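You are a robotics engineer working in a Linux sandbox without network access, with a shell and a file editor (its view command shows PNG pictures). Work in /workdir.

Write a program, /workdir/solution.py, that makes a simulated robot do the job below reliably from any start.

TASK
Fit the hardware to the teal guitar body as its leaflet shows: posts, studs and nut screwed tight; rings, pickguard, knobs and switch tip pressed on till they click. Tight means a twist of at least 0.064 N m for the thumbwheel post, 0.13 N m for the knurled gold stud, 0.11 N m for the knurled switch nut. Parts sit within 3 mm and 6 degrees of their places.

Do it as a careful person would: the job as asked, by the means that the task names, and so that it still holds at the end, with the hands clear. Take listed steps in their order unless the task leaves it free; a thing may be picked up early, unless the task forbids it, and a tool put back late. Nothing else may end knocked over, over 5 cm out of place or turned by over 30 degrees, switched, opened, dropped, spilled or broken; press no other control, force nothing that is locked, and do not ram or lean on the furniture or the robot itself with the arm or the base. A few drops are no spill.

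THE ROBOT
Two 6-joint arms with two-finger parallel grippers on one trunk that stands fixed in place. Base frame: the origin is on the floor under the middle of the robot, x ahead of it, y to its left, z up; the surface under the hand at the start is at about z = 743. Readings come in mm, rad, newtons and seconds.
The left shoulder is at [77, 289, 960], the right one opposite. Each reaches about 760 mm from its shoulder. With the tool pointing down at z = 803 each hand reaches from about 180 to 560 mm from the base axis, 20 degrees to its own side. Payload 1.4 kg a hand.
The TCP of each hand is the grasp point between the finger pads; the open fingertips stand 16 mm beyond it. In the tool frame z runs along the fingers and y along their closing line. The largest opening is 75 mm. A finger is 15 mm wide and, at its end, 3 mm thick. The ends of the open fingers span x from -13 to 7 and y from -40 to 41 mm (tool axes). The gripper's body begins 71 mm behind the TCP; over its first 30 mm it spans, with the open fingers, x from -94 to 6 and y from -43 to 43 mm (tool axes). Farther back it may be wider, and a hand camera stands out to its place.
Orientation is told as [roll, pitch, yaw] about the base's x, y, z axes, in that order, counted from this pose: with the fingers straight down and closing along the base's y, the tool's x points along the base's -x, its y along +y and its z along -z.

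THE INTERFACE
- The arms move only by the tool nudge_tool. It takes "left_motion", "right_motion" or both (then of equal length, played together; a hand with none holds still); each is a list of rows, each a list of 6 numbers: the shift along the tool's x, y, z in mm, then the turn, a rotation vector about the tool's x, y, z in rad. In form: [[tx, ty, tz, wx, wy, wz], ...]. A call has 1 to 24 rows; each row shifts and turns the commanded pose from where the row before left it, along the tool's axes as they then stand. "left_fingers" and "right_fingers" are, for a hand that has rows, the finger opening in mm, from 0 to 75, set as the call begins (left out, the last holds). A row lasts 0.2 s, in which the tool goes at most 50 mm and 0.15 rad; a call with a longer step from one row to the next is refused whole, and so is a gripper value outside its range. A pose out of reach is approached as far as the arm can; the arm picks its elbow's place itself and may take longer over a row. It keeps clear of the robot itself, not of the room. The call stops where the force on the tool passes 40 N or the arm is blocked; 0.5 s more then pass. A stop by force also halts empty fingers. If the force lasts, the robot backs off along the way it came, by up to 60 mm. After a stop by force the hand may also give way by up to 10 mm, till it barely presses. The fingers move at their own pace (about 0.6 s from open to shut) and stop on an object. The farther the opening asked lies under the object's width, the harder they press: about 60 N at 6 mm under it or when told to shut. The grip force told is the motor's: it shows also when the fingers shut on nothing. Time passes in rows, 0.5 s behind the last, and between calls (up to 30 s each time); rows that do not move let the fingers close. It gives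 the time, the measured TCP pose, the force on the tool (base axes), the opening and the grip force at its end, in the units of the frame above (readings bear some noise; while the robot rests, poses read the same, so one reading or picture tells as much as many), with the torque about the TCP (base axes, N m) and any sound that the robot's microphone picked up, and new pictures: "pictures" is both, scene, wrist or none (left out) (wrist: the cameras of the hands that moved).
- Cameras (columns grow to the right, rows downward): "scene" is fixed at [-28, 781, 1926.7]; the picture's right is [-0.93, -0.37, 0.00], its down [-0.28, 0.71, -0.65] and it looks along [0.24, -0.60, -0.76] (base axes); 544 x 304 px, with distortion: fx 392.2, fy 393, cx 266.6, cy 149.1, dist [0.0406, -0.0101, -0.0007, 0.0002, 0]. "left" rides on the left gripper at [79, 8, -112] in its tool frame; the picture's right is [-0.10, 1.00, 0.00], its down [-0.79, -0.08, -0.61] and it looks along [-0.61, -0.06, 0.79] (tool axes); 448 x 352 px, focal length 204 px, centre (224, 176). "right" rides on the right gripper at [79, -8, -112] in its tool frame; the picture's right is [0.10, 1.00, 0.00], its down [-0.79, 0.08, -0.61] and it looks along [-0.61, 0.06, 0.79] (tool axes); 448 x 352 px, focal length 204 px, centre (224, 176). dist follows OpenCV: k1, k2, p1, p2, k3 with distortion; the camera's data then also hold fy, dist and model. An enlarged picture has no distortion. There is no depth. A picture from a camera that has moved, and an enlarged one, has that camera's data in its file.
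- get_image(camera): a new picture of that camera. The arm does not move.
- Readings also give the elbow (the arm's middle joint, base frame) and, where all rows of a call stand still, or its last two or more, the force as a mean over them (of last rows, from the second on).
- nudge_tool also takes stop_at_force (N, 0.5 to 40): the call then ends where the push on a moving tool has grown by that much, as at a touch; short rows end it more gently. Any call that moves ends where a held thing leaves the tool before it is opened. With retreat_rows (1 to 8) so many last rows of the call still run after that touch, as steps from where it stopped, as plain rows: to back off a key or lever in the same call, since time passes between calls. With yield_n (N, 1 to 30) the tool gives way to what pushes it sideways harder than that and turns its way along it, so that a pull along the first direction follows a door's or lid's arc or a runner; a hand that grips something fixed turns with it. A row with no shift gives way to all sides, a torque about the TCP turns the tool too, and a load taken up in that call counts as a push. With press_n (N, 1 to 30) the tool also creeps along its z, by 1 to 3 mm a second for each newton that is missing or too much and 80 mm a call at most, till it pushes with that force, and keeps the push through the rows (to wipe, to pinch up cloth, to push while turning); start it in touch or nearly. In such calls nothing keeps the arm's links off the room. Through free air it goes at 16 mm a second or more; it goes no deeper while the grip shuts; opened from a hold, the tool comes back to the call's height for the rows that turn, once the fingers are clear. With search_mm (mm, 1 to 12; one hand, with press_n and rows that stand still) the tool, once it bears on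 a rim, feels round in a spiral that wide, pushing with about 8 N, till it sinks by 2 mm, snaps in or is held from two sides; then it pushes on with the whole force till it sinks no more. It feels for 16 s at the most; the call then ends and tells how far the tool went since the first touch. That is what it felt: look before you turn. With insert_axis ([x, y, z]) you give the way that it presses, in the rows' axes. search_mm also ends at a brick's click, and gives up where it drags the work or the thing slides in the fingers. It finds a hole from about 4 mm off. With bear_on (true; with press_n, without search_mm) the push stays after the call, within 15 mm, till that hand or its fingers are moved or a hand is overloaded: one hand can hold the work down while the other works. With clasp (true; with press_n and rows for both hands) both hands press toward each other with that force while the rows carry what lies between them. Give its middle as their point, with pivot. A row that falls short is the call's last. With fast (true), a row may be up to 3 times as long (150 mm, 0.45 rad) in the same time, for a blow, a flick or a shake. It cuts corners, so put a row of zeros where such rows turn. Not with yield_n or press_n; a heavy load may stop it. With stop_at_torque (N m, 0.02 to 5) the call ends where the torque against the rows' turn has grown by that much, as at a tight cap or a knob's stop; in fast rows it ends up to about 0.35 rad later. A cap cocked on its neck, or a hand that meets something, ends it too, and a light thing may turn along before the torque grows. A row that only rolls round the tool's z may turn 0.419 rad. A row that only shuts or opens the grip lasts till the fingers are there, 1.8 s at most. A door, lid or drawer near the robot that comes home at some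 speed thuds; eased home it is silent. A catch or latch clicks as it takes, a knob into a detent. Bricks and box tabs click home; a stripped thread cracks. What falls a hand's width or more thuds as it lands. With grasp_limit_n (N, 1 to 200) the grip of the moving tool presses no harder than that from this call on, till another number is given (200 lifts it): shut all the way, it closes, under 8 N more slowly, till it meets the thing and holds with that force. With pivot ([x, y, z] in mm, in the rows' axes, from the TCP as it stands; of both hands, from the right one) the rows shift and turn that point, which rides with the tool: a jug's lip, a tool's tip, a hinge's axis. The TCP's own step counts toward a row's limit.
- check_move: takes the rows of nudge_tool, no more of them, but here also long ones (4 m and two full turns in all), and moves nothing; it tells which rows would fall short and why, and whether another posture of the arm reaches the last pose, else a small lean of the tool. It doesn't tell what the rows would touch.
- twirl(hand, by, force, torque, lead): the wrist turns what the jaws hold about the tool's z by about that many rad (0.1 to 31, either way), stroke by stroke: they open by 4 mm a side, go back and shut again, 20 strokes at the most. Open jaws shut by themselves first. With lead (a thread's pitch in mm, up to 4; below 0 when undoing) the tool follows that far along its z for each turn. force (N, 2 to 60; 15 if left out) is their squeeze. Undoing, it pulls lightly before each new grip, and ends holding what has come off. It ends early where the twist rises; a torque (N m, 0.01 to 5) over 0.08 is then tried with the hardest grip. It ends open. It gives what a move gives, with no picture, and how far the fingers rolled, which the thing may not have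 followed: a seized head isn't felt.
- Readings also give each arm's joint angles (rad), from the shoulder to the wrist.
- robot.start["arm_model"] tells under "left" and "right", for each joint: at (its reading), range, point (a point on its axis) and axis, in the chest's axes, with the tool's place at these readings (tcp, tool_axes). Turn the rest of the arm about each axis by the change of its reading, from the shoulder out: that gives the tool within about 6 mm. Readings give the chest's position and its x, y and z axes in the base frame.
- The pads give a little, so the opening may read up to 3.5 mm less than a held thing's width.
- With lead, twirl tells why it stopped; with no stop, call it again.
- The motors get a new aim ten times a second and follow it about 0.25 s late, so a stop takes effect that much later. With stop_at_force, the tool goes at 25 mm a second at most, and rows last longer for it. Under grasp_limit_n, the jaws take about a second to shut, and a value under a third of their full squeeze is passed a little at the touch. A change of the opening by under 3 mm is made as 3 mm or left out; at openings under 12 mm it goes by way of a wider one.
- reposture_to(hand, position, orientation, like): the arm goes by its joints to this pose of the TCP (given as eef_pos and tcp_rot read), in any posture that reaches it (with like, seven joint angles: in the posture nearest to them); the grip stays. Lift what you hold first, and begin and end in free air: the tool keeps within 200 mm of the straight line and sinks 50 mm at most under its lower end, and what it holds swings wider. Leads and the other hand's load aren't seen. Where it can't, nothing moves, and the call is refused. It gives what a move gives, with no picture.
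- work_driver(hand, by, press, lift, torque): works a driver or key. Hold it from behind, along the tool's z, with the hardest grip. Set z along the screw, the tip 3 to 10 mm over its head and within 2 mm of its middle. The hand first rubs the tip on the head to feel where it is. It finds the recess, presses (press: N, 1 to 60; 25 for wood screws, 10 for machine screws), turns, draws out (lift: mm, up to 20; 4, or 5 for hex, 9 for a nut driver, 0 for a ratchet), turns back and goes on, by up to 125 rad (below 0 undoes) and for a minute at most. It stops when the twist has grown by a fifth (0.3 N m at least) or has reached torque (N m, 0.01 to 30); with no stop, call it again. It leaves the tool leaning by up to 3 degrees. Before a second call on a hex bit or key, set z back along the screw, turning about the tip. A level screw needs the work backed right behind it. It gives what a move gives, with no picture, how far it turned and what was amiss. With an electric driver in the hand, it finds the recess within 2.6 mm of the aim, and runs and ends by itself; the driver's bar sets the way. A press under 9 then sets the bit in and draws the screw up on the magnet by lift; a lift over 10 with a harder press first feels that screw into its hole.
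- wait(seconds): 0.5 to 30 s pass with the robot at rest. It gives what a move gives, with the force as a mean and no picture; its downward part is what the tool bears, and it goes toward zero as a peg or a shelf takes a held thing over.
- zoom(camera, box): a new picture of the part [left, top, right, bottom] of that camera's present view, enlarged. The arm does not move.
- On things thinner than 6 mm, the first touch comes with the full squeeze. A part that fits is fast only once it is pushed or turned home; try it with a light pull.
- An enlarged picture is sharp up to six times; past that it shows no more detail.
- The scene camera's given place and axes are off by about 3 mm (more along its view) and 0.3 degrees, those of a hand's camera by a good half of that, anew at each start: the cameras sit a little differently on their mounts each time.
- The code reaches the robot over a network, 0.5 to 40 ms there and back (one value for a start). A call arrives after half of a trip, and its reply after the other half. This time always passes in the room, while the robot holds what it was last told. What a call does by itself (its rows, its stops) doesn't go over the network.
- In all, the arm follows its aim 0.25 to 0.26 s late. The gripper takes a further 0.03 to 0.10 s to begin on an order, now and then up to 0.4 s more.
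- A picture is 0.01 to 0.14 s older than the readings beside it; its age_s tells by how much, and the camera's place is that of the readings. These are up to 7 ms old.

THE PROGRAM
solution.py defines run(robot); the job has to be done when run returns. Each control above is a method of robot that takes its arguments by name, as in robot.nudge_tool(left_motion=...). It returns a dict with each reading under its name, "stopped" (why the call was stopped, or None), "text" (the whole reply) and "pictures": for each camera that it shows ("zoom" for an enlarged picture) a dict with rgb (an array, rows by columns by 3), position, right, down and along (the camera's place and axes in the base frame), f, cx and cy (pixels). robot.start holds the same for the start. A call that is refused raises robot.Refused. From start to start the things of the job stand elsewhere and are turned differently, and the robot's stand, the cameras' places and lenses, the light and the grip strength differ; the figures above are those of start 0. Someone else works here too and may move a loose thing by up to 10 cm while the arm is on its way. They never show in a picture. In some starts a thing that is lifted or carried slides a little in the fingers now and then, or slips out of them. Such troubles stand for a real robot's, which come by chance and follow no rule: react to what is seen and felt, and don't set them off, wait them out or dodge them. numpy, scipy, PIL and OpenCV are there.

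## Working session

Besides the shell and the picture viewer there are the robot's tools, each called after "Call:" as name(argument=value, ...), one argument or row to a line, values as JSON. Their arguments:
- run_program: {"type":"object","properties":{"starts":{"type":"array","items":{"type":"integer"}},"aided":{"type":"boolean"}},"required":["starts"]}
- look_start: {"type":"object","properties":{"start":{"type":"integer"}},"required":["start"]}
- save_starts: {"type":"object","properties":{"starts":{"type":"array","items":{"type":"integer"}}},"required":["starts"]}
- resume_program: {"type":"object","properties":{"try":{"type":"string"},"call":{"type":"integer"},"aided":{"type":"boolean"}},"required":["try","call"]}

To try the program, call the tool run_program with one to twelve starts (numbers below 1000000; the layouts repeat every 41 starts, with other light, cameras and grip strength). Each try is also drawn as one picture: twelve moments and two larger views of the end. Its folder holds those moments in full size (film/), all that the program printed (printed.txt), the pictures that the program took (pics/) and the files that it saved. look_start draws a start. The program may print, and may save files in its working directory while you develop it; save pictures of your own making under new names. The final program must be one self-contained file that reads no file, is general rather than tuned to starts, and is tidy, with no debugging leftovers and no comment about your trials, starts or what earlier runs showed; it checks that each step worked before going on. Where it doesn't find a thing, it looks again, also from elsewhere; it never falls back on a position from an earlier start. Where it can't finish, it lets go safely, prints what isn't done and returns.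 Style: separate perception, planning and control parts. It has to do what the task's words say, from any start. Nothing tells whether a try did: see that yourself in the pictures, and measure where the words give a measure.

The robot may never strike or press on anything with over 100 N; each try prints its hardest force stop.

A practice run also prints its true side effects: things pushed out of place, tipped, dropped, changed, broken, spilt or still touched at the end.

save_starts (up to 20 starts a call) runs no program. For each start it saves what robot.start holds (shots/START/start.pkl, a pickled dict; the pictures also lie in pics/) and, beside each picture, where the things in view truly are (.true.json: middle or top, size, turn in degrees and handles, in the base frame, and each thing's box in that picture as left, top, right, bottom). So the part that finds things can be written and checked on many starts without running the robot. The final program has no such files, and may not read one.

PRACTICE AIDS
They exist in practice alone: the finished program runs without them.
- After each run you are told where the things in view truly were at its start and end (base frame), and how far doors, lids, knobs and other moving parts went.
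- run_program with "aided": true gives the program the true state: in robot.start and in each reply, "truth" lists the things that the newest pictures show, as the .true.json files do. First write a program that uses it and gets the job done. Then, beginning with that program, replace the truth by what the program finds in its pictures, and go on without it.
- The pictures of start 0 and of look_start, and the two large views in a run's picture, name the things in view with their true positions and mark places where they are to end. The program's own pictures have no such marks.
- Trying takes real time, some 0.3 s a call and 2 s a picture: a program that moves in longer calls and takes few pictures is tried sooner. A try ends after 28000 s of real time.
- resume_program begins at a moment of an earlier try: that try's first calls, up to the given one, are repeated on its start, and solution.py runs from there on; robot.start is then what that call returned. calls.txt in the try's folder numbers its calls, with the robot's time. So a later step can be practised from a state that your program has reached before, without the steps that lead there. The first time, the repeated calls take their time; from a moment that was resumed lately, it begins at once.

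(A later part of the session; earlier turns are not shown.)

```bash
cd /workdir && cat src/50_planning* src/60_arm*
```

```text
# =====================================================================================================
# PLANNING: which hand takes a part how, where it is put down on the way, and the paths between
# =====================================================================================================

PAD = np.array([-0.3, 0, 11.5])     # the middle of a fingertip's pad
FINGERTIP = np.array([(-4.8, 0, 16.3), (5.0, 0, 16.3)])
PICK_GAP, RELEASE_GAP = 5.0, 2.5    # between each open finger and the part
LOWEST_WAY = BODY_LEVEL - 25        # things that are not charted may be so high
MOVE_COST = 4.0                     # of putting a part down and taking it again
VIEWING_LINE = np.array([0.3, 0, -0.954])    # in the tool's axes: to the camera, from what it sees best


def points_on(solid, pitch):
    """Points on a solid's surface, about a pitch apart."""
    shares = np.array([(i, j, 24 - i - j) for i in range(25) for j in range(25 - i)]) / 24
    points = np.vstack([solid.corners, *(shares @ solid.corners[ConvexHull(solid.corners).simplices])])
    spaced = np.unique(np.rint(points / pitch), axis=0, return_index=True)[1]
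    return points[np.union1d(spaced, np.arange(len(solid.corners)))]


FINGER_POINTS = np.vstack([points_on(FINGERS[1][0], 7), points_on(FINGERS[1][1], 25)])
TIP_POINTS = np.array([point for point in points_on(FINGERS[1][0], 1.6) if point[2] > 2])
BULK_POINTS = np.vstack([points_on(solid, 40) for solid in (
    PALM, Solid([(x, y, z) for x in (-90, 4) for y in (-42, 42) for z in (-210, -101)]),
    Solid([(79 + x, y, -112 + z) for x, z in ((5, 11), (-13, -3), (3, -23.4), (21, -9.4)) for y in (-25, 25)]))])
WRIST_POINTS = np.array([(x, y, z) for x in (-92, -30, 34) for y in (-33, 33) for z in (42, 106)]
                        + [(x, y, z) for x in (-34, 34) for y in (-45, 45) for z in (-36, 42)], float)


def finger_points(opening, points=FINGER_POINTS):
    one = points + Y * np.minimum(opening, 75)[..., None, None] / 2
    return np.concatenate([one, one * [1, -1, 1]], -2)


def carried_by(tools, points):
    return points @ np.swapaxes(tools[..., :3, :3], -1, -2) + tools[..., None, :3, 3]


def bulk_points(arm, tools):
    """Points on the hand, its camera and the wrist, for tool poses that are within reach."""
    wrists = joint_frames(arm.base, np.nan_to_num(backward(arm.base, tools)))[3]
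    return np.concatenate([carried_by(tools, BULK_POINTS), carried_by(wrists, WRIST_POINTS)], -2)


def tilt_of(tools):
    return np.arctan2(-tools[..., 2, 0], -tools[..., 2, 2])


def elbow_room(arm, tools):
    """How freely the arm can still move about these poses (rad); a nearly straight elbow counts as a limit."""
    angles = backward(arm.base, tools)
    return np.minimum(leeway(arm.as_read(angles)), np.nan_to_num(angles[..., 2] - 0.38) / 2.5)


def tightness(arm, tools, opening, relief):
    """How near each tool pose is to the arm's limits or to other things; infinite where it cannot be taken."""
    room = elbow_room(arm, tools)
    possible = room > 0.03
    cost = 30 * np.maximum(0.3 - room[possible], 0) ** 2
    fingers = carried_by(tools[possible], finger_points(np.broadcast_to(opening, possible.shape)[possible]))
    bulk = bulk_points(arm, tools[possible])
    for points, margin, headroom, penalty in ((fingers, 0, -1.5, np.inf), (fingers, 2, -1.5, 3), (fingers, 6, -1.5, 0.7),
                                              (bulk, 4, 2, np.inf), (bulk, 12, 7, 3), (bulk, 24, 14, 1)):
        cost += np.where(relief.clearance(points, margin) < headroom, penalty, 0)
    costs = np.full(possible.shape, np.inf)
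    costs[possible] = cost
    return costs


def pose_costs(arm, tools, opening, relief):
    """How awkward it is to hold a part with the tool in each of these poses."""
    tilt, side = tilt_of(tools), np.abs(tools[..., 2, 1])
    sensible = (tilt > -0.85) & (tilt < 1.0) & (side < 0.45)
    costs = np.where(sensible, 4 * tilt ** 2 + 30 * side ** 2, np.inf)
    costs[sensible] += tightness(arm, tools[sensible], np.broadcast_to(opening, costs.shape)[sensible], relief)
    return costs


@cache
def grasps_of(kind):
    """Tool poses in a part's frame, their widths, costs that grow away from its middle, and which are pinches."""
    grasps = []
    for k, (x, y, yaw, width) in enumerate(kind.grips + kind.pinches):
        pinch = k >= len(kind.grips)
        for tilt in np.radians(np.arange(-180, 180, 5 if kind.folds else 4.5)):
            hand = hand_pose(0 * Z, yaw, tilt) @ shift(-PAD)
            height = kind.floor + max(-apply(hand, FINGERTIP)[:, 2].min(), 4)
            cost = np.hypot(x, y) / 12 + 5 * (not 6 < width < 60) + 3 * pinch
            grasps.append((shift(x, y, height) @ hand, width, cost, pinch))
    return [np.array(column) for column in zip(*grasps)]


def look_alikes(kind, pose):
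    """The poses that a part's symmetry makes equal to this one."""
    if not kind.folds and lean(pose) > 0.05:
        pose = pose @ turn(Z * np.arctan2(pose[2, 1], pose[2, 0]))
    count = kind.folds or 24
    return np.array([pose @ turn(Z * 2 * np.pi * k / count) for k in range(count)])


class Station:
    """A pose of a part; for each arm and grasp, the cost of holding it there and the tool pose that does it."""

    def __init__(self, kind, pose, arms, relief, table, fitting=False):
        grasps, widths, grasp_costs, pinches = grasps_of(kind)
        tools = look_alikes(kind, pose)[:, None] @ grasps
        foot = apply(pose, kind.shape.corners)[:, 2].min()
        tools[..., 2, 3] += np.clip(foot + 0.8 * (kind.floor > 0) - carried_by(tools, FINGERTIP)[..., 2].min(-1), 0, 3.5)
        openings = widths + 2 * (RELEASE_GAP if fitting else PICK_GAP)
        afloat = shift(0, 0, max(table - foot, 0)) @ tools
        costs = np.array([pose_costs(arm, afloat, openings, relief) for arm in arms]) + grasp_costs / 2
        if fitting:
            costs += (4 if kind.torque else 15) * tilt_of(tools) ** 2 + np.where(pinches, np.inf, grasp_costs)
        self.pose, self.costs = pose, costs.min(1)
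        self.tools = tools[costs.argmin(1), np.arange(len(grasps))]


class Move:
    """One arm takes a part by a grasp (the tool's pose in the part's frame) and brings it to a target."""

    def __init__(self, arm, grasp, width, target, last):
        self.arm, self.grasp, self.width, self.target, self.last = arm, grasp, width, target, last

    def like(self, other):
        difference = inverse(self.grasp) @ other.grasp
        return self.arm is other.arm and length(rotvec(difference)) < 0.35 and length(origin(difference)) < 25


def resting_poses(bench, part):
    """Poses in which a part might be put down between two moves."""
    kind = part.kind
    ways = [(yaw, 0) for yaw in np.arange(0, 2 * np.pi / (kind.folds or 12), np.pi / 6)]
    if lean(part.pose) > 0.8 and not kind.folds:
        ways += [(yaw, kind.lying[0]) for yaw in np.arange(8) * np.pi / 4 if len(kind.lying)]
    return [resting(kind, spot, *way) for spot in bench.free_spots(part) for way in ways
            if spot[2] < bench.table + 1 or not way[1]]


def next_move(bench, arms, part, goal=None):
    """The first move of the cheapest chain, if there is any, that takes a part to its goal or else out of the way."""
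    kind, relief = part.kind, bench.relief(part)
    start = Station(kind, part.pose, arms, relief, bench.table)
    if np.isinf(start.costs.min()):
        return None
    stations = [] if goal is None else [Station(kind, goal, arms, relief, bench.table, fitting=True)]
    if goal is None or (start.costs + stations[0].costs).min() >= start.costs.min() + stations[0].costs.min() + MOVE_COST:
        stations += [Station(kind, pose, arms, relief, bench.table) for pose in resting_poses(bench, part)]
    if not stations:
        raise Trouble(f"there is no room to put the {kind.name} down")
    costs = np.array([station.costs for station in stations])
    remaining = np.array([length(origin(station.pose) - part.middle) / 400 for station in stations])
    if goal is not None:
        stopover = remaining + MOVE_COST * (2 if kind in (POST, STUD) else 1)
        remaining = np.r_[0, np.full(len(stations) - 1, np.inf)]
        for _ in range(3):
            onward = (costs + remaining[:, None, None]).min(0)
            remaining = np.minimum(remaining, (costs + onward).min((1, 2)) + stopover)
    totals = start.costs + costs + remaining[:, None, None]
    station, arm, grasp = np.unravel_index(totals.argmin(), totals.shape)
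    say('plan', kind.name, 'n', len(stations), 'total', totals.min(), 'pick', start.costs[arm, grasp], 'put', costs[station, arm, grasp], arms[arm].side, 'tilt', tilt_of(start.tools[arm, grasp]), tilt_of(stations[station].tools[arm, grasp]), 'from', part.middle, 'to', station, origin(stations[station].pose), 'mins', start.costs.min(1), costs[0].min(1))  #D
    if np.isinf(totals.min()):
        return None
    return Move(arms[arm], inverse(part.pose) @ start.tools[arm, grasp], grasps_of(kind)[1][grasp], stations[station].pose,
                goal is not None and station == 0)


def best_drag(bench, arm, part):
    """How the shut fingertips draw a part nearer from behind: the tool's first pose in the part's frame, and its way."""
    kind, relief, surroundings = part.kind, bench.relief(), bench.relief(part)
    corners = apply(part.pose, kind.shape.corners)
    foot, top = corners[:, 2].min(), corners[:, 2].max()
    hook = min(apply(part.pose, kind.hooks), key=lambda place: length(place - arm.base))
    outward = np.arctan2(*(hook - arm.base)[1::-1])
    hands = np.array([hand_pose(0 * Z, outward, tilt) @ turn(Z * roll)
                      for tilt in np.arange(0.3, 1.15, 0.06) for roll in np.linspace(-1.6, 1.6, 5)])
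    tips = carried_by(hands, FINGERTIP)
    hands[:, :3, 3] = np.r_[hook[:2], max(top - 6, foot + 0.5)] - np.c_[tips.mean(1)[:, :2], tips[..., 2].min(1)]
    afloat = Z * max(bench.table - foot, 0)
    options = []
    for bend in (0, -0.35, 0.35, -0.7, 0.7):
        inward = apply(turn(Z * (outward + bend)), -X)
        behind = np.arange(0, 42, 3)
        tools = np.array([shift(-inward * gap) @ hands for gap in behind])
        costs = tightness(arm, shift(afloat) @ tools, 0, Relief(relief.widened(0), kind.shape.placed(shift(afloat) @ part.pose)))
        costs += 2 * hands[:, 2, 2] + behind[:, None] / 20 + 2 * abs(bend)
        worst = np.zeros_like(costs)
        for span in (25,) if kind is PICKGUARD else (20, 40, 60):
            worst = np.maximum(worst, tightness(arm, shift(afloat + inward * span) @ tools, 0, surroundings))
            costs += 2 * (surroundings.clearance(corners + afloat + inward * span, 0) < -5) - 1
            gap, hand = np.unravel_index((costs + worst).argmin(), costs.shape)
            options.append(((costs + worst).min(), inverse(part.pose) @ tools[gap, hand], inward * (span + 6)))
    cost, start, way = min(options, key=lambda option: option[0])
    say('drag', kind.name, cost, way, 'tilt', np.arccos(-start[2, 2]), 'side', start[2, 1], apply(start, FINGERTIP).mean(0))  #D
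    if np.isinf(cost):
        raise Trouble(f"the hands have no way to move the {kind.name}")
    return start, way


def handiest(arm, target, relief, gap):
    """Of the poses that are equal to a target, the one to which the arm best brings the part as it holds it."""
    targets = look_alikes(arm.held.kind, target)
    for rise in (0, 2, 5):
        costs = pose_costs(arm, shift(Z * rise) @ targets @ inverse(arm.grip), arm.width + 2 * gap, relief)
        if np.isfinite(costs.min()):
            return targets[costs.argmin()]
    raise Trouble(f"the {arm.held.kind.name} cannot be put there as it is held")


def spare_place(bench, arm):
    """Where an arm can best put down the part that it holds: upright if that can be, else as it is held."""
    part, relief = arm.held, bench.relief(arm.held)
    held = arm.tool @ arm.grip
    corners = apply(held, part.kind.shape.corners)
    as_held = [shift(spot - np.r_[corners.mean(0)[:2], corners[:, 2].min()]) @ held for spot in bench.free_spots(part)]
    poses = resting_poses(bench, part) + as_held
    if not poses:
        raise Trouble(f"there is no room to put the {part.kind.name} down")
    costs = [pose_costs(arm, look_alikes(part.kind, pose) @ inverse(arm.grip), arm.width + 2 * PICK_GAP, relief).min()
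             + length(origin(pose) - origin(held)) / 400 + 5 * lean(pose) for pose in poses]
    return poses[np.argmin(costs)]


def within_reach(arm, tool, rise):
    """A pose so far over another, or as near to that as the arm reaches."""
    inward = unit(np.r_[(arm.base - origin(tool))[:2], 0])
    poses = np.array([shift(Z * rise + inward * way) @ tool for way in range(60)])
    return poses[np.argmax(np.minimum(elbow_room(arm, poses), 0))]


def paced(arm, path, speed):
    """A dense path of angles, cut into rows that are eased in and out; speed is in mm a row."""
    places = forward(arm.base, path)[:, :3, 3]
    steps = np.maximum(np.linalg.norm(np.diff(places, axis=0), axis=1), 300 * np.abs(np.diff(path, axis=0)).max(1))
    along = np.r_[0, np.cumsum(steps + 1e-6)]
    return np.column_stack([np.interp(eased(along[-1] / speed) * along[-1], along, joint) for joint in path.T])


def route(arm, goal, relief, load, opening, speed):
    """Angles that take the tool to a pose: over what is low, and round what is tall."""
    start, end = arm.angles, backward(arm.base, goal)
    if leeway(arm.as_read(end)) < -0.02:
        raise Trouble(f"a pose is out of the {arm.side} arm's reach")
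    tucked = [np.r_[angles[0], 0.25, 1.8, 1.09, 0, 0] for angles in (start, (start + end) / 2, end)]
    options = []
    for vias in ([], tucked[1:2], tucked[:1], tucked[2:], tucked[::2]):
        stops = [start, *vias, end]
        tools = forward(arm.base, np.vstack([np.linspace(a, b, 60) for a, b in zip(stops, stops[1:])]))
        points = np.concatenate([carried_by(tools, np.vstack([finger_points(opening), load])), bulk_points(arm, tools)], 1)
        for margin in (12, 4, 0):
            lift = np.maximum(16 - np.minimum(relief.clearance(points, margin), points[..., 2].min(1) - LOWEST_WAY), 0)
            scrapes = (lift > 200).sum()
            lift[lift > 200] = 0
            lift = np.minimum(np.maximum.accumulate(lift), np.maximum.accumulate(lift[::-1])[::-1])
            window = np.lib.stride_tricks.sliding_window_view
            lift = window(window(np.pad(lift, 16, "edge"), 17).max(1), 17).mean(1)
            raised = tools.copy()
            raised[:, 2, 3] += lift
            path = backward(arm.base, raised)
            if leeway(arm.as_read(path)).min() > -0.15:
                options.append((scrapes * 3 + len(vias) + (12 - margin) / 2, len(options), path))
        if options and min(options)[0] <= len(vias):
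            break
    if not options:
        raise Trouble(f"the {arm.side} arm has no free way")
    path = min(options)[2]
    legs = [np.linspace(start, path[0], 8), path, np.linspace(path[-1], end, 8)]
    return np.vstack([paced(arm, leg, speed) for leg in legs if np.ptp(leg, axis=0).max() > 1e-4] + [end])


def first_free(arm, tools, relief):
    """The first of some tool poses that the arm can take with ease, well over the bench."""
    good = (elbow_room(arm, tools) > 0.08) & (tools[:, 2, 3] > BODY_LEVEL + 65) & (tools[:, 0, 3] > 230)
    if relief is not None:
        good &= relief.clearance(np.concatenate([carried_by(tools, finger_points(75)), bulk_points(arm, tools)], 1), 24) > 20
    if not good.any():
        raise Trouble(f"the {arm.side} arm cannot look from there")
    return tools[good.argmax()]


def viewpoint(arm, eye, yaw, tilt, relief=None):
    """The tool pose nearest to a wished place of its camera that the arm can take."""
    changes = sorted(np.random.default_rng(0).normal(size=(600, 5)) * np.linspace(0, 4, 600)[:, None], key=length)
    tools = np.array([hand_pose(eye + 40 * c[:3], yaw + 0.2 * c[3], tilt + 0.08 * c[4]) for c in changes])
    return first_free(arm, tools @ shift(-origin(arm.mount)), relief)


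def facing(arm, place, distance, roll, relief):
    """A tool pose from which the camera has a place well in view, from as straight above as can be."""
    changes = sorted(np.random.default_rng(0).normal(size=(900, 5)) * np.linspace(0, 4, 900)[:, None], key=length)
    outward = np.arctan2(*(place - arm.base)[1::-1])
    tools = np.array([shift(place + np.r_[8 * c[:2], 0]) @ turn(np.r_[0.15 * c[2:4], 0])
                      @ hand_pose(0 * Z, outward + roll + 0.15 * c[4]) for c in changes])
    return first_free(arm, tools @ shift(distance * VIEWING_LINE - origin(arm.mount)), relief)


def finger_room(tools, width, solids):
    """How far each finger can open from a part (mm) before it comes near one of the solids; below 0 if it has no place."""
    gaps = np.arange(0, 8.5, 0.5)
    points = carried_by(tools[..., None, :, :], finger_points(width + 2 * gaps, TIP_POINTS))
    free = np.ones(points.shape[:-1], bool)
    for solid in solids:
        near = ((points > solid.corners.min(0) - 1) & (points < solid.corners.max(0) + 1)).all(-1)
        free[near] &= solid.gap(points[near]) > 0.5
    return (np.cumprod(free.all(-1), -1).sum(-1) - 1) * 0.5


def turning_grasp(kind, yaw, tilt):
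    hand = hand_pose(0 * Z, yaw, tilt) @ shift(-PAD)
    return shift(Z * (kind.floor - apply(hand, FINGERTIP)[:, 2].min())) @ hand


class Sweep:
    """The widest turn, clockwise from a first yaw of the hand to a last, that an arm can give a part in its thread."""

    def __init__(self, arm, tilt, bench, part, relief):
        yaws = np.arctan2(*(part.middle - arm.base)[1::-1]) + np.arange(2.2, -2.2, -0.045)
        tools = np.array([shift(origin(part.pose)) @ turning_grasp(part.kind, yaw, tilt) for yaw in yaws])
        room = finger_room(shift(-1.5 * Z) @ tools, part.kind.grips[0][3], bench.beside(part))
        good = (room >= 3) & (elbow_room(arm, tools) > 0.06) & (relief.clearance(bulk_points(arm, tools), 12) > 7)
        run = max((run[good[run]] for run in np.split(np.arange(len(yaws)), np.flatnonzero(~good))), key=len)
        self.arm, self.tilt = arm, tilt
        self.first, self.last, self.gap = (yaws[run[0]], yaws[run[-1]], room[run].min()) if len(run) else (0, 0, 0)


def best_sweep(arms, tilts, bench, part):
    relief = bench.relief(part)
    sweep = max((Sweep(arm, tilt, bench, part, relief) for arm in arms for tilt in tilts),
                key=lambda s: (s.first - s.last) * (1 - 0.7 * s.tilt) * (1.15 if s.arm.tool[2, 3] < BODY_LEVEL + 120 else 1))
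    if sweep.first - sweep.last < 0.25:
        raise Trouble(f"the hands have no room to turn the {part.kind.name}")
    return sweep
# =====================================================================================================
# CONTROL 1: one arm with soft, sticky joints, and its camera
# =====================================================================================================

STIFFNESS = np.array([80, 80, 80, 10, 10, 10]) * 1e3     # N mm / rad
LAG = np.array([(-4.3, -10, -10, -7, -7.5, -7.5),        # rad by which a motor trails its aim, either way
                (4.3, 7.5, 7, 7, 7.5, 7.5)]) * 1e-3
PLAY = np.array([2.7, 1.2, 0.8, 1.0, 1.4, 0.5]) * 1e-3   # rad by which a link trails its motor
SCATTER = np.array([1.8, 4, 5, 4, 2.5, 2.5]) * 1e-3      # rad by which a joint that moves misses its mark
SHOULDER, ROLL = np.eye(6)[[1, 5]]
ROW_LIMITS = np.array([49, 0.148])                       # mm and rad
VIEW = np.array([448, 352])


class Stopped(Trouble):
    """The robot ended a motion early."""


def fewest_joints(jacobian, error):
    """Turns that undo an error with as few joints as will do, since each that moves adds its own scatter."""
    options = []
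    for used in (np.arange(1, 64)[:, None] >> np.arange(6)) & 1:
        part = jacobian * used
        step = np.linalg.solve(part.T @ part + 20 * np.eye(6), part.T @ error)
        options.append((16 * length(part @ step - error) ** 2 + length(part * SCATTER) ** 2, step))
    return min(options, key=lambda option: option[0])[1]


class Arm:
    def __init__(self, robot, side):
        self.robot, self.side, self.sign = robot, side, 1 if side == "left" else -1
        self.base = np.array([60.0, 300.0 * self.sign, 959.9])
        self.mount, self.f = camera_mount(self.sign), robot.start["pictures"][side]["f"]
        self.errors = np.zeros(12)
        self.motors, self.slack = None, np.zeros(6)
        self.trim = np.zeros((2, 6))    # by which the motors are found to trail more than usual
        self.sounds = []
        self.held, self.grip, self.width = None, None, 0.0    # the part in the fingers, its pose and width there
        self.absorb(robot.start)
        self.aim, self.adrift = self.motors.copy(), True

    # ---- readings

    def absorb(self, reply):
        def read(name):
            return np.array(reply[f"{self.side}_{name}"], float)

        q, sign = read("joint angles"), self.sign
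        motors = np.array([-sign * q[0], q[1], q[3], q[4], sign * (q[5] - np.pi / 2), sign * q[6]])
        roll, pitch, yaw = read("tcp_rot")
        by_pose = backward(self.base, shift(read("eef_pos")) @ turn(Z * yaw) @ turn(Y * pitch) @ turn(X * roll) @ DOWN)
        if np.abs(by_pose - motors).max() < 0.008:
            motors = (motors + by_pose) / 2
        if self.motors is not None:
            self.slack = np.clip(self.slack - (motors - self.motors), -PLAY, PLAY)
        self.motors, self.opening, self.moment = motors, float(read("opening")), read("moment")
        self.force = read("mean force" if f"{self.side}_mean force" in reply else "contact_force")
        self.sounds += [str(value) for name, value in reply.items() if "sound" in name or "heard" in name]
        return reply

    @property
    def links(self):
        return self.motors + self.slack

    @property
    def angles(self):
        return self.links + self.errors[:6] + self.errors[6:12] * (self.links - USUAL_ANGLES)

    @property
    def tool(self):
        return forward(self.base, self.angles)

    @property
    def clicked(self):
        return any("snap" in sound or "click" in sound for sound in self.sounds)

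    @property
    def empty(self):
        return self.opening < 0.6 * self.width - 1.6

    def as_read(self, angles):
        return USUAL_ANGLES + (angles - self.errors[:6] - USUAL_ANGLES) / (1 + self.errors[6:12])

    # ---- pictures

    @property
    def screens(self):
        return hand_solids(self.tool, self.opening)

    def finder(self, tool=None):
        """A blank picture with the whole view's geometry."""
        return Picture(np.zeros((*VIEW[::-1], 0)), self.f, VIEW / 2, (self.tool if tool is None else tool) @ self.mount)

    def picture(self, middle=VIEW / 2, zoom=1.0):
        half = VIEW / zoom / 2
        middle = np.clip(middle, half, VIEW - half)
        if zoom > 1.05:
            shot = self.robot.zoom(camera=self.side, box=np.r_[middle - half, middle + half].tolist())["pictures"]["zoom"]
        else:
            shot = self.robot.get_image(camera=self.side)["pictures"][self.side]
        return Picture(shot["rgb"], shot["f"], (shot["cx"], shot["cy"]), self.tool @ self.mount, self.screens)

    def picture_of(self, points, margin):
        """The closest picture that shows the points with so many mm around them."""
        finder = self.finder()
        pixels = np.clip(finder.project(points), 0, VIEW)
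        extent = np.ptp(pixels, axis=0) + 2 * margin * self.f / max(np.median(finder.depth(points)), 50)
        return self.picture((pixels.min(0) + pixels.max(0)) / 2, np.clip((VIEW / extent).min(), 1, 6))

    def panorama(self, zoom=4):
        """The half of the view that the hand leaves free, pieced together from enlarged pictures."""
        tiles = [self.picture(VIEW * (column + 0.5, row + 0.5) / zoom, zoom * 0.99)
                 for row in range((zoom + 1) // 2) for column in range(zoom)]
        return pieced_together(self.picture(), tiles)

    # ---- motion

    def synchronise(self):
        """Give the robot an absolute aim, since rows only ever move it by differences."""
        pose = forward(self.base, self.aim)
        orientation = Rotation.from_matrix((pose @ DOWN)[:3, :3]).as_euler("xyz").tolist()
        try:
            reply = self.robot.reposture_to(hand=self.side, position=origin(pose).tolist(), orientation=orientation)
        except self.robot.Refused:
            return
        self.adrift = bool(self.absorb(reply)["stopped"])

    def rows(self, aims):
        poses = forward(self.base, np.vstack([self.aim, aims]))
        steps = np.linalg.inv(poses[:-1]) @ poses[1:]
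        return np.c_[steps[:, :3, 3], Rotation.from_matrix(steps[:, :3, :3]).as_rotvec()]

    def play(self, aims, opening=None, **options):
        """Send aims for the motors, a fifth of a second each."""
        aims = np.clip(aims, RANGES[:, 0] + 0.004, RANGES[:, 1] - 0.004)
        longest = ROW_LIMITS * (3 if options.get("fast") else 1)
        while (sizes := np.linalg.norm(self.rows(aims).reshape(-1, 2, 3), axis=2) / longest).max() > 1:
            aims = np.vstack([np.linspace(a, b, int(size) + 2)[1:] for a, b, size in zip([self.aim, *aims], aims, sizes.max(1))])
        if opening is not None:
            options[f"{self.side}_fingers"] = float(np.clip(opening, 0, 75))
        for part in np.array_split(aims, -(-len(aims) // 24)):
            reply = self.absorb(self.robot.nudge_tool(**{f"{self.side}_motion": self.rows(part).tolist()}, **options))
            self.aim = part[-1]
            failure = reply["stopped"] or next((name for name in reply if "out of reach" in name), None)
            if failure:
                self.aim, self.adrift = self.motors.copy(), True
                raise Stopped(f"the {self.side} arm: {failure}")

    def lead_at(self, angles):
        """How far below or above the links the aims must lie to move them; the shoulder's share grows with its load."""
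        out = length((origin(joint_frames(self.base, angles)[4]) - self.base)[:2])
        return LAG * (1 + SHOULDER * np.interp(out, (280, 420, 490), (0, 0.6, 1.1))) + np.outer([-1, 1], PLAY) + self.trim

    def learn(self, ways, wanted):
        """Take note of how far the joints that were led down (-1) or up (1) fell short."""
        short = np.clip(wanted - self.links, LAG[0], LAG[1])
        self.trim = np.clip(self.trim + 0.25 * short * (ways == [[-1], [1]]), 0.8 * LAG[0], -0.8 * LAG[0])

    def follow(self, path, opening=None, rest=1, free=True, fingers_first=False, **options):
        """Move through true joint angles, with aims that lead by as much as friction and play take up."""
        path = self.as_read(np.asarray(path))
        limits, lead, aims = self.lead_at(path[-1]), self.aim - self.links, []
        for angles, step in zip(path, np.diff(np.vstack([self.links, path]), axis=0)):
            lead = np.clip(np.clip(lead, *limits) + step * np.ptp(limits, axis=0) / 0.001, *limits)
            aims.append(angles + lead)
        self.play([self.aim] * fingers_first + aims + aims[-1:] * rest, opening, **options)
        if free and rest:
            self.learn(np.select(lead == limits, (-1, 1), 0), path[-1])

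    def step(self, turns, free=True, rows=1, **options):
        """Turn some joints a little, while the aims of the others rest in the middle of their friction."""
        limits, wanted, before = self.lead_at(self.motors), self.links + turns, self.motors
        aim = wanted + np.select([turns < 0, turns > 0], limits, limits.mean(0) - self.slack)
        self.play(np.linspace(aim - turns, aim, rows + 1)[1:], **options)
        if free:
            self.learn(np.sign(turns), wanted + np.sign(turns) * SCATTER * (np.abs(self.motors - before) < 0.0008))

    def relax(self, rows=1, **options):
        """Bring all aims to where the joints neither push nor move."""
        self.play(np.linspace(self.aim, self.motors + self.lead_at(self.motors).mean(0), rows + 1)[1:], **options)

    def miss(self, pose, point):
        """The shift of a point on the tool, and the turn, that are still lacking to a pose."""
        return np.r_[apply(pose, point) - apply(self.tool, point), rotvec(pose @ inverse(self.tool))]

    def settle(self, pose, point, weights, tries=8):
        """Close in on a pose till the weighted miss is under 1."""
        for _ in range(tries):
            error = weights @ self.miss(pose, point)
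            say('   settle', _, self.miss(pose, point) * [1, 1, 1, 57, 57, 57], length(error))  #D
            if length(error) < 1:
                break
            self.step(fewest_joints(weights @ jacobian_at(self.base, self.angles, apply(self.tool, point)), error))

    def line(self, start, end, speed):
        """Angles along a straight line that is eased in and out; speed is in mm a row."""
        span = max(length(origin(end) - origin(start)), 150 * length(rotvec(end @ inverse(start))))
        path = backward(self.base, np.array([blend(start, end, share) for share in eased(span / speed)]))
        if leeway(self.as_read(path)).min() < -0.02:
            raise Trouble(f"a pose is out of the {self.side} arm's reach")
        return path

    def glide(self, pose, speed=12.0, **options):
        self.follow(self.line(self.tool, pose, speed), **options)

    def push(self, pose, point, force):
        """Aim so far beyond a pose that the joints' springs press a point of the tool down with a force (N)."""
        angles = backward(self.base, pose)
        give = -force * jacobian_at(self.base, angles, apply(pose, point))[2] / STIFFNESS
        aim = self.as_read(angles) + give + np.clip(give, *self.lead_at(angles))
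        self.play(np.vstack([np.linspace(self.aim, aim, 7)[1:], aim, aim]))
```

```bash
cd /workdir && cat src/70_survey* src/80_skills*
```

```text
# =====================================================================================================
# CONTROL 2: moving about the bench, and looking it over
# =====================================================================================================

class Robot:
    """Both arms and the bench. One arm works at a time, while the other is parked."""

    def __init__(self, robot):
        self.arms = self.left, self.right = [Arm(robot, side) for side in ("left", "right")]
        self.bench = None

    def nearest(self, place):
        return min(self.arms, key=lambda arm: length(place - arm.base))

    def travel(self, arm, goal, opening=None):
        for other in self.arms:
            if other is not arm:
                self.park(other)
        self.move(arm, goal, opening)

    def park(self, arm):
        pose = hand_pose([270, 350 if arm is self.left else -310, 960])
        if length(origin(arm.tool) - origin(pose)) > 30:
            self.move(arm, pose)

    def move(self, arm, goal, opening=None):
        if arm.adrift:
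            arm.synchronise()
        relief = Relief(np.full(GRID_SIZE, BODY_LEVEL)) if self.bench is None else self.bench.relief(arm.held)
        load = np.zeros((0, 3)) if arm.held is None else apply(arm.grip, arm.held.kind.shape.corners)
        widest = max(arm.opening, opening or 0)
        arm.follow(route(arm, goal, relief, load, widest, 30 if arm.held is None else 22), opening, rest=2)


class Surveyor:
    """Finds the body, the errors of the arms and the parts."""

    CALIBRATION_VIEWS = [(0, 0, 290, 0, 0.1), (40, 40, 190, -1.4, 0), (-40, -50, 190, -0.7, 0.4),
                         (-40, 40, 180, 0, -0.2), (30, -30, 250, 0.7, 0.4), (0, 30, 190, 1.4, 0)]

    def __init__(self, robot):
        self.robot = robot
        self.views = {arm: [] for arm in robot.arms}

    def note_view(self, arm, sighting, picture):
        self.views[arm].append((arm.links, inverse(sighting.pose) @ picture.camera))
        body, errors = fit_arms(self.views)
        for each in errors:
            each.errors = errors[each]
        return body

    def first_sight(self):
        for arm, eye in ((self.robot.right, (250, -170, 1110)), (self.robot.left, (250, 60, 1110)),
                         (self.robot.right, (350, -220, 1130))):
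            self.robot.travel(arm, viewpoint(arm, np.array(eye), 0, 0.05))
            picture = arm.picture()
            sighting = find_body(picture)
            if sighting.support > 0.55:
                return self.note_view(arm, sighting, picture)
        raise Trouble("the guitar body is not to be seen")

    def calibrate(self):
        for arm in self.robot.arms:
            arm.mount = fit_mount(arm.picture_of(apply(arm.tool, fingers_shape(75).edges[:, :3]), 6), arm.mount, arm.opening)
        body = self.first_sight()
        for arm, along in ((self.robot.right, -20), (self.robot.left, -130)):
            for x, y, distance, roll, tilt in self.CALIBRATION_VIEWS:
                middle = apply(body, [along + x, y, 0])
                yaw = np.arctan2(*(middle - arm.base)[1::-1]) + roll
                eye = apply(hand_pose(middle, yaw, tilt), distance * VIEWING_LINE)
                self.robot.travel(arm, viewpoint(arm, eye, yaw, tilt))
                picture = arm.picture((VIEW[0] / 2, 0), 1.3)
                sighting = match_body(body, picture, 40)
                if sighting.support < 0.55:
                    sighting = find_body(picture)
                say(arm.side, 'cal', sighting.support, origin(sighting.pose) - origin(body))  #D
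                if sighting.support > 0.55:
                    body = self.note_view(arm, sighting, picture)
            if len(self.views[arm]) < 3:
                raise Trouble(f"the {arm.side} camera does not see the body")
        self.robot.bench = Bench(body)

    def overview(self, relief=None):
        """Pictures of the table on both sides of the body."""
        robot, bench = self.robot, self.robot.bench
        x, y = bench.body[:2, 3]
        pictures = []
        for arm, *eye, yaw, tilt in [(robot.left, x, y + 230, 1.5, 0.1), (robot.left, x - 20, y + 420, 0, 0.25),
                                     (robot.left, x, y + 600, -1.5, 0.1), (robot.left, 200, y + 420, 0, 0),
                                     (robot.right, x, y - 130, -1.5, 0.1), (robot.right, x - 20, y - 300, 0, 0.25),
                                     (robot.right, 200, y - 300, 0, 0)]:
            robot.travel(arm, viewpoint(arm, np.r_[eye, bench.table + 350], yaw, tilt, relief), 75)
            pictures.append(arm.panorama())
            keep('survey', pictures[-1], G=bench.body, side=arm.side)  #D
        return pictures

    def look_over(self):
        pictures = self.overview()
        self.robot.bench.take_stock(pictures)
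        self.robot.bench.chart(pictures)

    def face(self, place, distance, roll=0.0):
        """Bring the nearer camera to where it has a place well in view; return its arm."""
        arm = self.robot.nearest(place)
        self.robot.travel(arm, facing(arm, place, distance, roll, self.robot.bench.relief()), 75)
        return arm

    def look_at_body(self):
        bench = self.robot.bench
        picture = self.face(apply(bench.body, -30 * X), 330).picture()
        sighting = match_body(bench.body, picture, 40)
        if sighting.support < 0.45:
            sighting = find_body(picture)
        say('body again', sighting.support, six(inverse(bench.body) @ sighting.pose))  #D
        if sighting.support > 0.45:
            bench.move_body(upright(sighting.pose))

    def check_on(self, part):
        """See whether a part is still where it was; if it is not, look for it."""
        if part.pose is not None:
            with suppress(Trouble):
                return sight_part(self.face(part.middle, 230), self.robot.bench, part, 18, least=0.7)
        self.look_for(part)

    def look_for(self, part):
        """Find a part again: first round the place where it was, from several sides, then all over the bench."""
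        bench, pictures = self.robot.bench, []
        place, part.pose = None if part.pose is None else np.r_[part.middle[:2], bench.table], None
        for distance, roll, least in () if place is None else ((330, 0, 0.7), (400, 1.3, 0.65), (400, -1.3, 0.6)):
            with suppress(Trouble):
                pictures.append(self.face(place, distance, roll).panorama())
                keep('again', pictures[-1], G=bench.body)  #D
                bench.take_stock(pictures, least, on_body=True)
            if part.pose is not None:
                return
        bench.take_stock(pictures + self.overview(bench.relief()), on_body=True)
        if part.pose is None:
            raise Trouble(f"a {part.kind.name} is nowhere to be seen")
# =====================================================================================================
# CONTROL 3: taking, placing, pressing and screwing
# =====================================================================================================

WRIST_DRAG = 0.16     # N m that the wrist's friction may add to the torque that it tells
PRESSES = (16, 23, 29, 33)
GROPING = [(0, 0), (0, 0), (0.7, 0), (-0.7, 0), (0, 0), (0, 0.6), (0, -0.6), (1.4, 0), (-1.4, 0)]


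class Hand:
    """What one arm can do with one part."""

    def __init__(self, robot, arm, part):
        self.robot, self.arm, self.bench, self.part, self.kind = robot, arm, robot.bench, part, part.kind

    # ---- taking and letting go

    def hover(self, grasp):
        """How far over its grasp the fingers are just clear of the part."""
        pose = self.part.pose
        return apply(pose, self.kind.shape.corners)[:, 2].max() - apply(pose @ grasp, FINGERTIP)[:, 2].min() + 6

    def above(self, grasp, height):
        return within_reach(self.arm, self.part.pose @ grasp, height)

    def rise(self, height, speed=8, **options):
        self.arm.glide(within_reach(self.arm, self.arm.tool, height), speed, **options)

    def approach(self, grasp):
        self.robot.travel(self.arm, self.above(grasp, self.hover(grasp) + 30), 75)
        sight_part(self.arm, self.bench, self.part, 18)

    def straddle(self, grasp, opening):
        """Lower the open fingers round the part."""
        arm = self.arm
        for height, tolerances in ((self.hover(grasp), (2, 2, 4)), (0, (1.3, 1.3, 0.8))):
            weights = np.diag(1 / np.r_[tolerances, 0.04, 0.04, 0.03 if self.kind.folds else 0.1])
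            arm.glide(self.above(grasp, height + 1), 7, opening=opening if height else None)
            for _ in range(3):
                arm.settle(self.above(grasp, height), PAD, weights, 5)
                sight_part(arm, self.bench, self.part, 5)
                say(' take', height, arm.miss(self.above(grasp, height), PAD)[:3], arm.force)  #D
                if length(weights @ arm.miss(self.above(grasp, height), PAD)) < 1.4:
                    break

    def check_grip(self, width):
        say(' closed', self.arm.opening, width, self.arm.force)  #D
        self.arm.width = width
        if self.arm.empty or self.arm.opening > width + 4:
            raise Lost(f"the fingers missed the {self.kind.name}")

    def take(self, grasp, width):
        arm = self.arm
        self.straddle(grasp, width + 2 * PICK_GAP)
        arm.play([arm.aim], 0)
        self.check_grip(width)
        arm.held, arm.grip = self.part, inverse(arm.tool) @ self.part.pose
        arm.grip = shift(-Y * apply(arm.grip @ grasp, PAD)[1]) @ arm.grip
        self.rise(16, 5)
        sight_grip(arm, 1.0)

    def let_go(self):
        arm = self.arm
        self.part.pose, arm.held = arm.tool @ arm.grip, None
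        gap = finger_room(shift(Z) @ arm.tool, arm.width, self.bench.beside(self.part))
        arm.relax()
        self.rise(35, opening=arm.width + 2 * max(gap, RELEASE_GAP), fingers_first=True)

    def fall(self):
        """How the held part's foot shifts, per rad, when the shoulder alone lowers it."""
        arm = self.arm
        return jacobian_at(arm.base, arm.angles, origin(arm.tool @ arm.grip))[:3] @ SHOULDER

    def lower(self, depth):
        self.arm.step(SHOULDER * depth / -self.fall()[2], False, 4)

    def put_down(self, target):
        arm = self.arm
        target = handiest(arm, target, self.bench.relief(self.part), PICK_GAP)
        self.robot.travel(arm, within_reach(arm, target @ inverse(arm.grip), 20))
        sight_grip(arm, 1.0)
        arm.glide(within_reach(arm, target @ inverse(arm.grip), 7), 6)
        self.lower(17)
        say(' down', six(inverse(target) @ arm.tool @ arm.grip), (arm.aim - arm.links) * 1e3, arm.lead_at(arm.motors)[1] * 1e3)  #D
        self.let_go()
        sight_part(arm, self.bench, self.part, 10)

    def draw_nearer(self):
        """Slide a part that cannot be gripped where it lies along the table, with the shut fingertips behind it."""
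        arm, part = self.arm, self.part
        self.approach(best_drag(self.bench, arm, part)[0])
        start, way = best_drag(self.bench, arm, part)
        self.robot.travel(arm, self.above(start, self.hover(start) + 8))
        sight_part(arm, self.bench, part, 8)
        arm.glide(self.above(start, 0), 5, opening=0, fingers_first=True)
        low = self.above(start, -4)
        arm.follow(np.vstack([arm.line(arm.tool, low, 3), arm.line(low, shift(way) @ low, 5)]), free=False)
        keep('drag', arm.picture_of(apply(part.pose, self.kind.shape.corners), 40), kind=self.kind.name, pose=shift(way * .7) @ part.pose)  #D
        part.pose = shift(0.7 * way) @ part.pose
        self.rise(40)

    # ---- fitting; a seat is the fitted part's pose in the body's frame

    def look(self, seat, loose=1.0):
        """The part's pose in its seat's frame."""
        arm, bench, part = self.arm, self.bench, self.part
        if arm.held is None:
            picture = sight_part(arm, bench, part, 5 * loose)
        else:
            picture = sight_grip(arm, min(loose / 2, 1), bench.around(part, origin(arm.tool)))
        sight_body(arm, bench, origin(seat), loose, [picture], part.solids)
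        say(' at', six(inverse(bench.body @ seat) @ part.pose), 'F', arm.force, 'open', arm.opening)  #D
        return inverse(bench.body @ seat) @ part.pose

    def over(self, seat, height):
        """The tool's pose with the held part so high over its seat."""
        return self.bench.body @ seat @ shift(Z * height) @ inverse(self.arm.grip)

    def bring(self, seat):
        """Carry the part over its seat; return the seat, turned as suits the hand."""
        body = self.bench.body
        seat = inverse(body) @ handiest(self.arm, body @ seat, self.bench.relief(self.part), RELEASE_GAP)
        self.robot.travel(self.arm, within_reach(self.arm, self.over(seat, self.kind.entries[0]), 12))
        self.look(seat, 4)
        return seat

    def aim(self, seat, level, offset, height=2.6):
        """Hold the part so high over a level that the shoulder alone would lower it onto its seat's axis there."""
        arm, kind = self.arm, self.kind
        tolerance = 0.35 if kind in HUMBUCKERS else 1.5 if level > 20 else 0.5
        drift = self.fall() / -self.fall()[2]
        weights = np.diag([1 / tolerance, 1 / tolerance, 1.4 / height, 40, 40, 0.8 * kind.shape.radius / tolerance if kind.folds else 4])
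        weights[:2, 2] = drift[:2] / tolerance
        for _ in range(3):
            pose = shift(offset - drift * height) @ self.over(seat, level)
            if length(weights @ arm.miss(pose, origin(arm.grip))) < 1.25:
                break
            arm.settle(pose, origin(arm.grip), weights, 6)
            if self.look(seat)[2, 3] < level - 1.8:
                break

    def enter(self, seat, level):
        """Lower the held part past a level over its seat at which it meets the body."""
        arm = self.arm
        for offset in GROPING:
            arm.glide(self.over(seat, level + 3.5), 5)
            self.look(seat)
            self.aim(seat, level, apply(turn(Z * heading(arm.tool)), [*offset, 0]))
            self.lower(arm.tool[2, 3] - self.over(seat, level - 6)[2, 3])
            if self.look(seat)[2, 3] < level - 1.8:
                return
            say(' MISSED')  #D
        raise Trouble(f"the {self.kind.name} does not go in")

    def press(self, seat, force):
        """Push the held part down and ease off again; tell how high over its seat it is then."""
        arm = self.arm
        height = (inverse(self.bench.body @ seat) @ arm.tool @ arm.grip)[2, 3]
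        with suppress(Stopped):
            arm.push(self.over(seat, height), origin(arm.grip), force)
        say(' pressed', force, arm.force, arm.sounds, six(inverse(self.bench.body @ seat) @ arm.tool @ arm.grip))  #D
        arm.relax(4)
        return self.look(seat)[2, 3]

    def insert(self, seat):
        """Lead the held part down to where it rests in its seat; one that clicks is pressed home."""
        arm, kind = self.arm, self.kind
        arm.sounds.clear()
        for level in kind.entries:
            self.enter(seat, level)
        arm.glide(self.over(seat, kind.rest), 4, free=False)
        self.look(seat)
        if not any(self.press(seat, force) < kind.rest + 2.5 for force in (4, 7, 10)) and not arm.clicked:
            raise Trouble(f"the {kind.name} sticks on its way down")
        for force in PRESSES:
            if kind.clicks and not arm.clicked:
                self.press(seat, force)
        if kind.clicks and not arm.clicked:
            raise Trouble(f"the {kind.name} does not click")

    # ---- screwing

    def yaw(self):
        straight = np.arctan2(*(self.part.middle - self.arm.base)[1::-1])
        return straight + wrap(heading(self.arm.tool @ DOWN) - straight)

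    def turning_pose(self, sweep, yaw, sink=0.0):
        return shift(origin(self.part.pose) - Z * sink) @ turning_grasp(self.kind, yaw, sweep.tilt)

    def stroke(self, sweep, start, end, sink=0.0, pace=0.14, **options):
        """Turn the hand about the part's axis, from one yaw to another."""
        yaws = np.linspace(start, end, int(abs(end - start) / pace) + 2)[1:]
        path = backward(self.arm.base, np.array([self.turning_pose(sweep, yaw, sink) for yaw in yaws]))
        if np.isnan(path).any():
            raise Trouble(f"the {self.kind.name} is out of the {self.arm.side} arm's reach")
        self.arm.follow(path, **options)

    def holds_against(self, sweep, torque):
        """Twist the gripped part a little farther; tell whether it stands the torque."""
        for yaw in self.yaw() - np.arange(1, 8) * 0.025:
            self.stroke(sweep, yaw, yaw, rest=0, free=False)
            say('  twist', (self.arm.aim - self.arm.motors)[5] * 1e3, self.yaw(), self.arm.moment, self.arm.force)  #D
            if self.arm.moment[2] > torque:
                return True
        return False

    def screw(self, seat, sweep):
        """Turn the part, which stands loose in its thread, stroke by stroke till a fresh grip cannot turn it."""
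        arm, part, width = self.arm, self.part, self.kind.grips[0][3]
        torque = self.kind.torque + WRIST_DRAG
        self.approach(inverse(part.pose) @ self.turning_pose(sweep, sweep.first))
        self.look(seat, 4)
        sweep = best_sweep([arm], [sweep.tilt], self.bench, part)
        self.straddle(inverse(part.pose) @ self.turning_pose(sweep, sweep.first), width + 2 * sweep.gap)
        turned, seen = 0.0, 0.0
        while turned < 70:
            try:
                self.stroke(sweep, sweep.first, sweep.last, 1.0, opening=0, fingers_first=True, rest=0, free=False,
                            stop_at_torque=torque)
            except Stopped:
                say('  stopped', turned, self.yaw(), sweep.first, sweep.last)  #D
                self.check_grip(width)
                if sweep.first - self.yaw() < 0.35 and self.holds_against(sweep, torque):
                    arm.grip = inverse(arm.tool) @ part.pose
                    return self.let_go()
            self.check_grip(width)
            turned += max(sweep.first - self.yaw(), 0.5)
            say(' stroke', turned, sweep.first, sweep.last, sweep.gap, arm.moment, arm.force, arm.opening)  #D
            self.stroke(sweep, self.yaw(), sweep.first, pace=0.3, opening=width + 2 * sweep.gap, fingers_first=True, fast=True)
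            if turned > seen + 2.5:
                seen = turned
                self.look(seat)
                sweep = best_sweep([arm], [sweep.tilt], self.bench, part)
                if abs(sweep.first - self.yaw()) > 0.1:
                    self.stroke(sweep, self.yaw(), sweep.first, -2.0, 0.3, fast=True)
            arm.settle(self.turning_pose(sweep, sweep.first), PAD, np.diag([0.6, 0.6, 0.8, 20, 20, 8]), 4)
        raise Trouble(f"the {self.kind.name} does not get tight")
```

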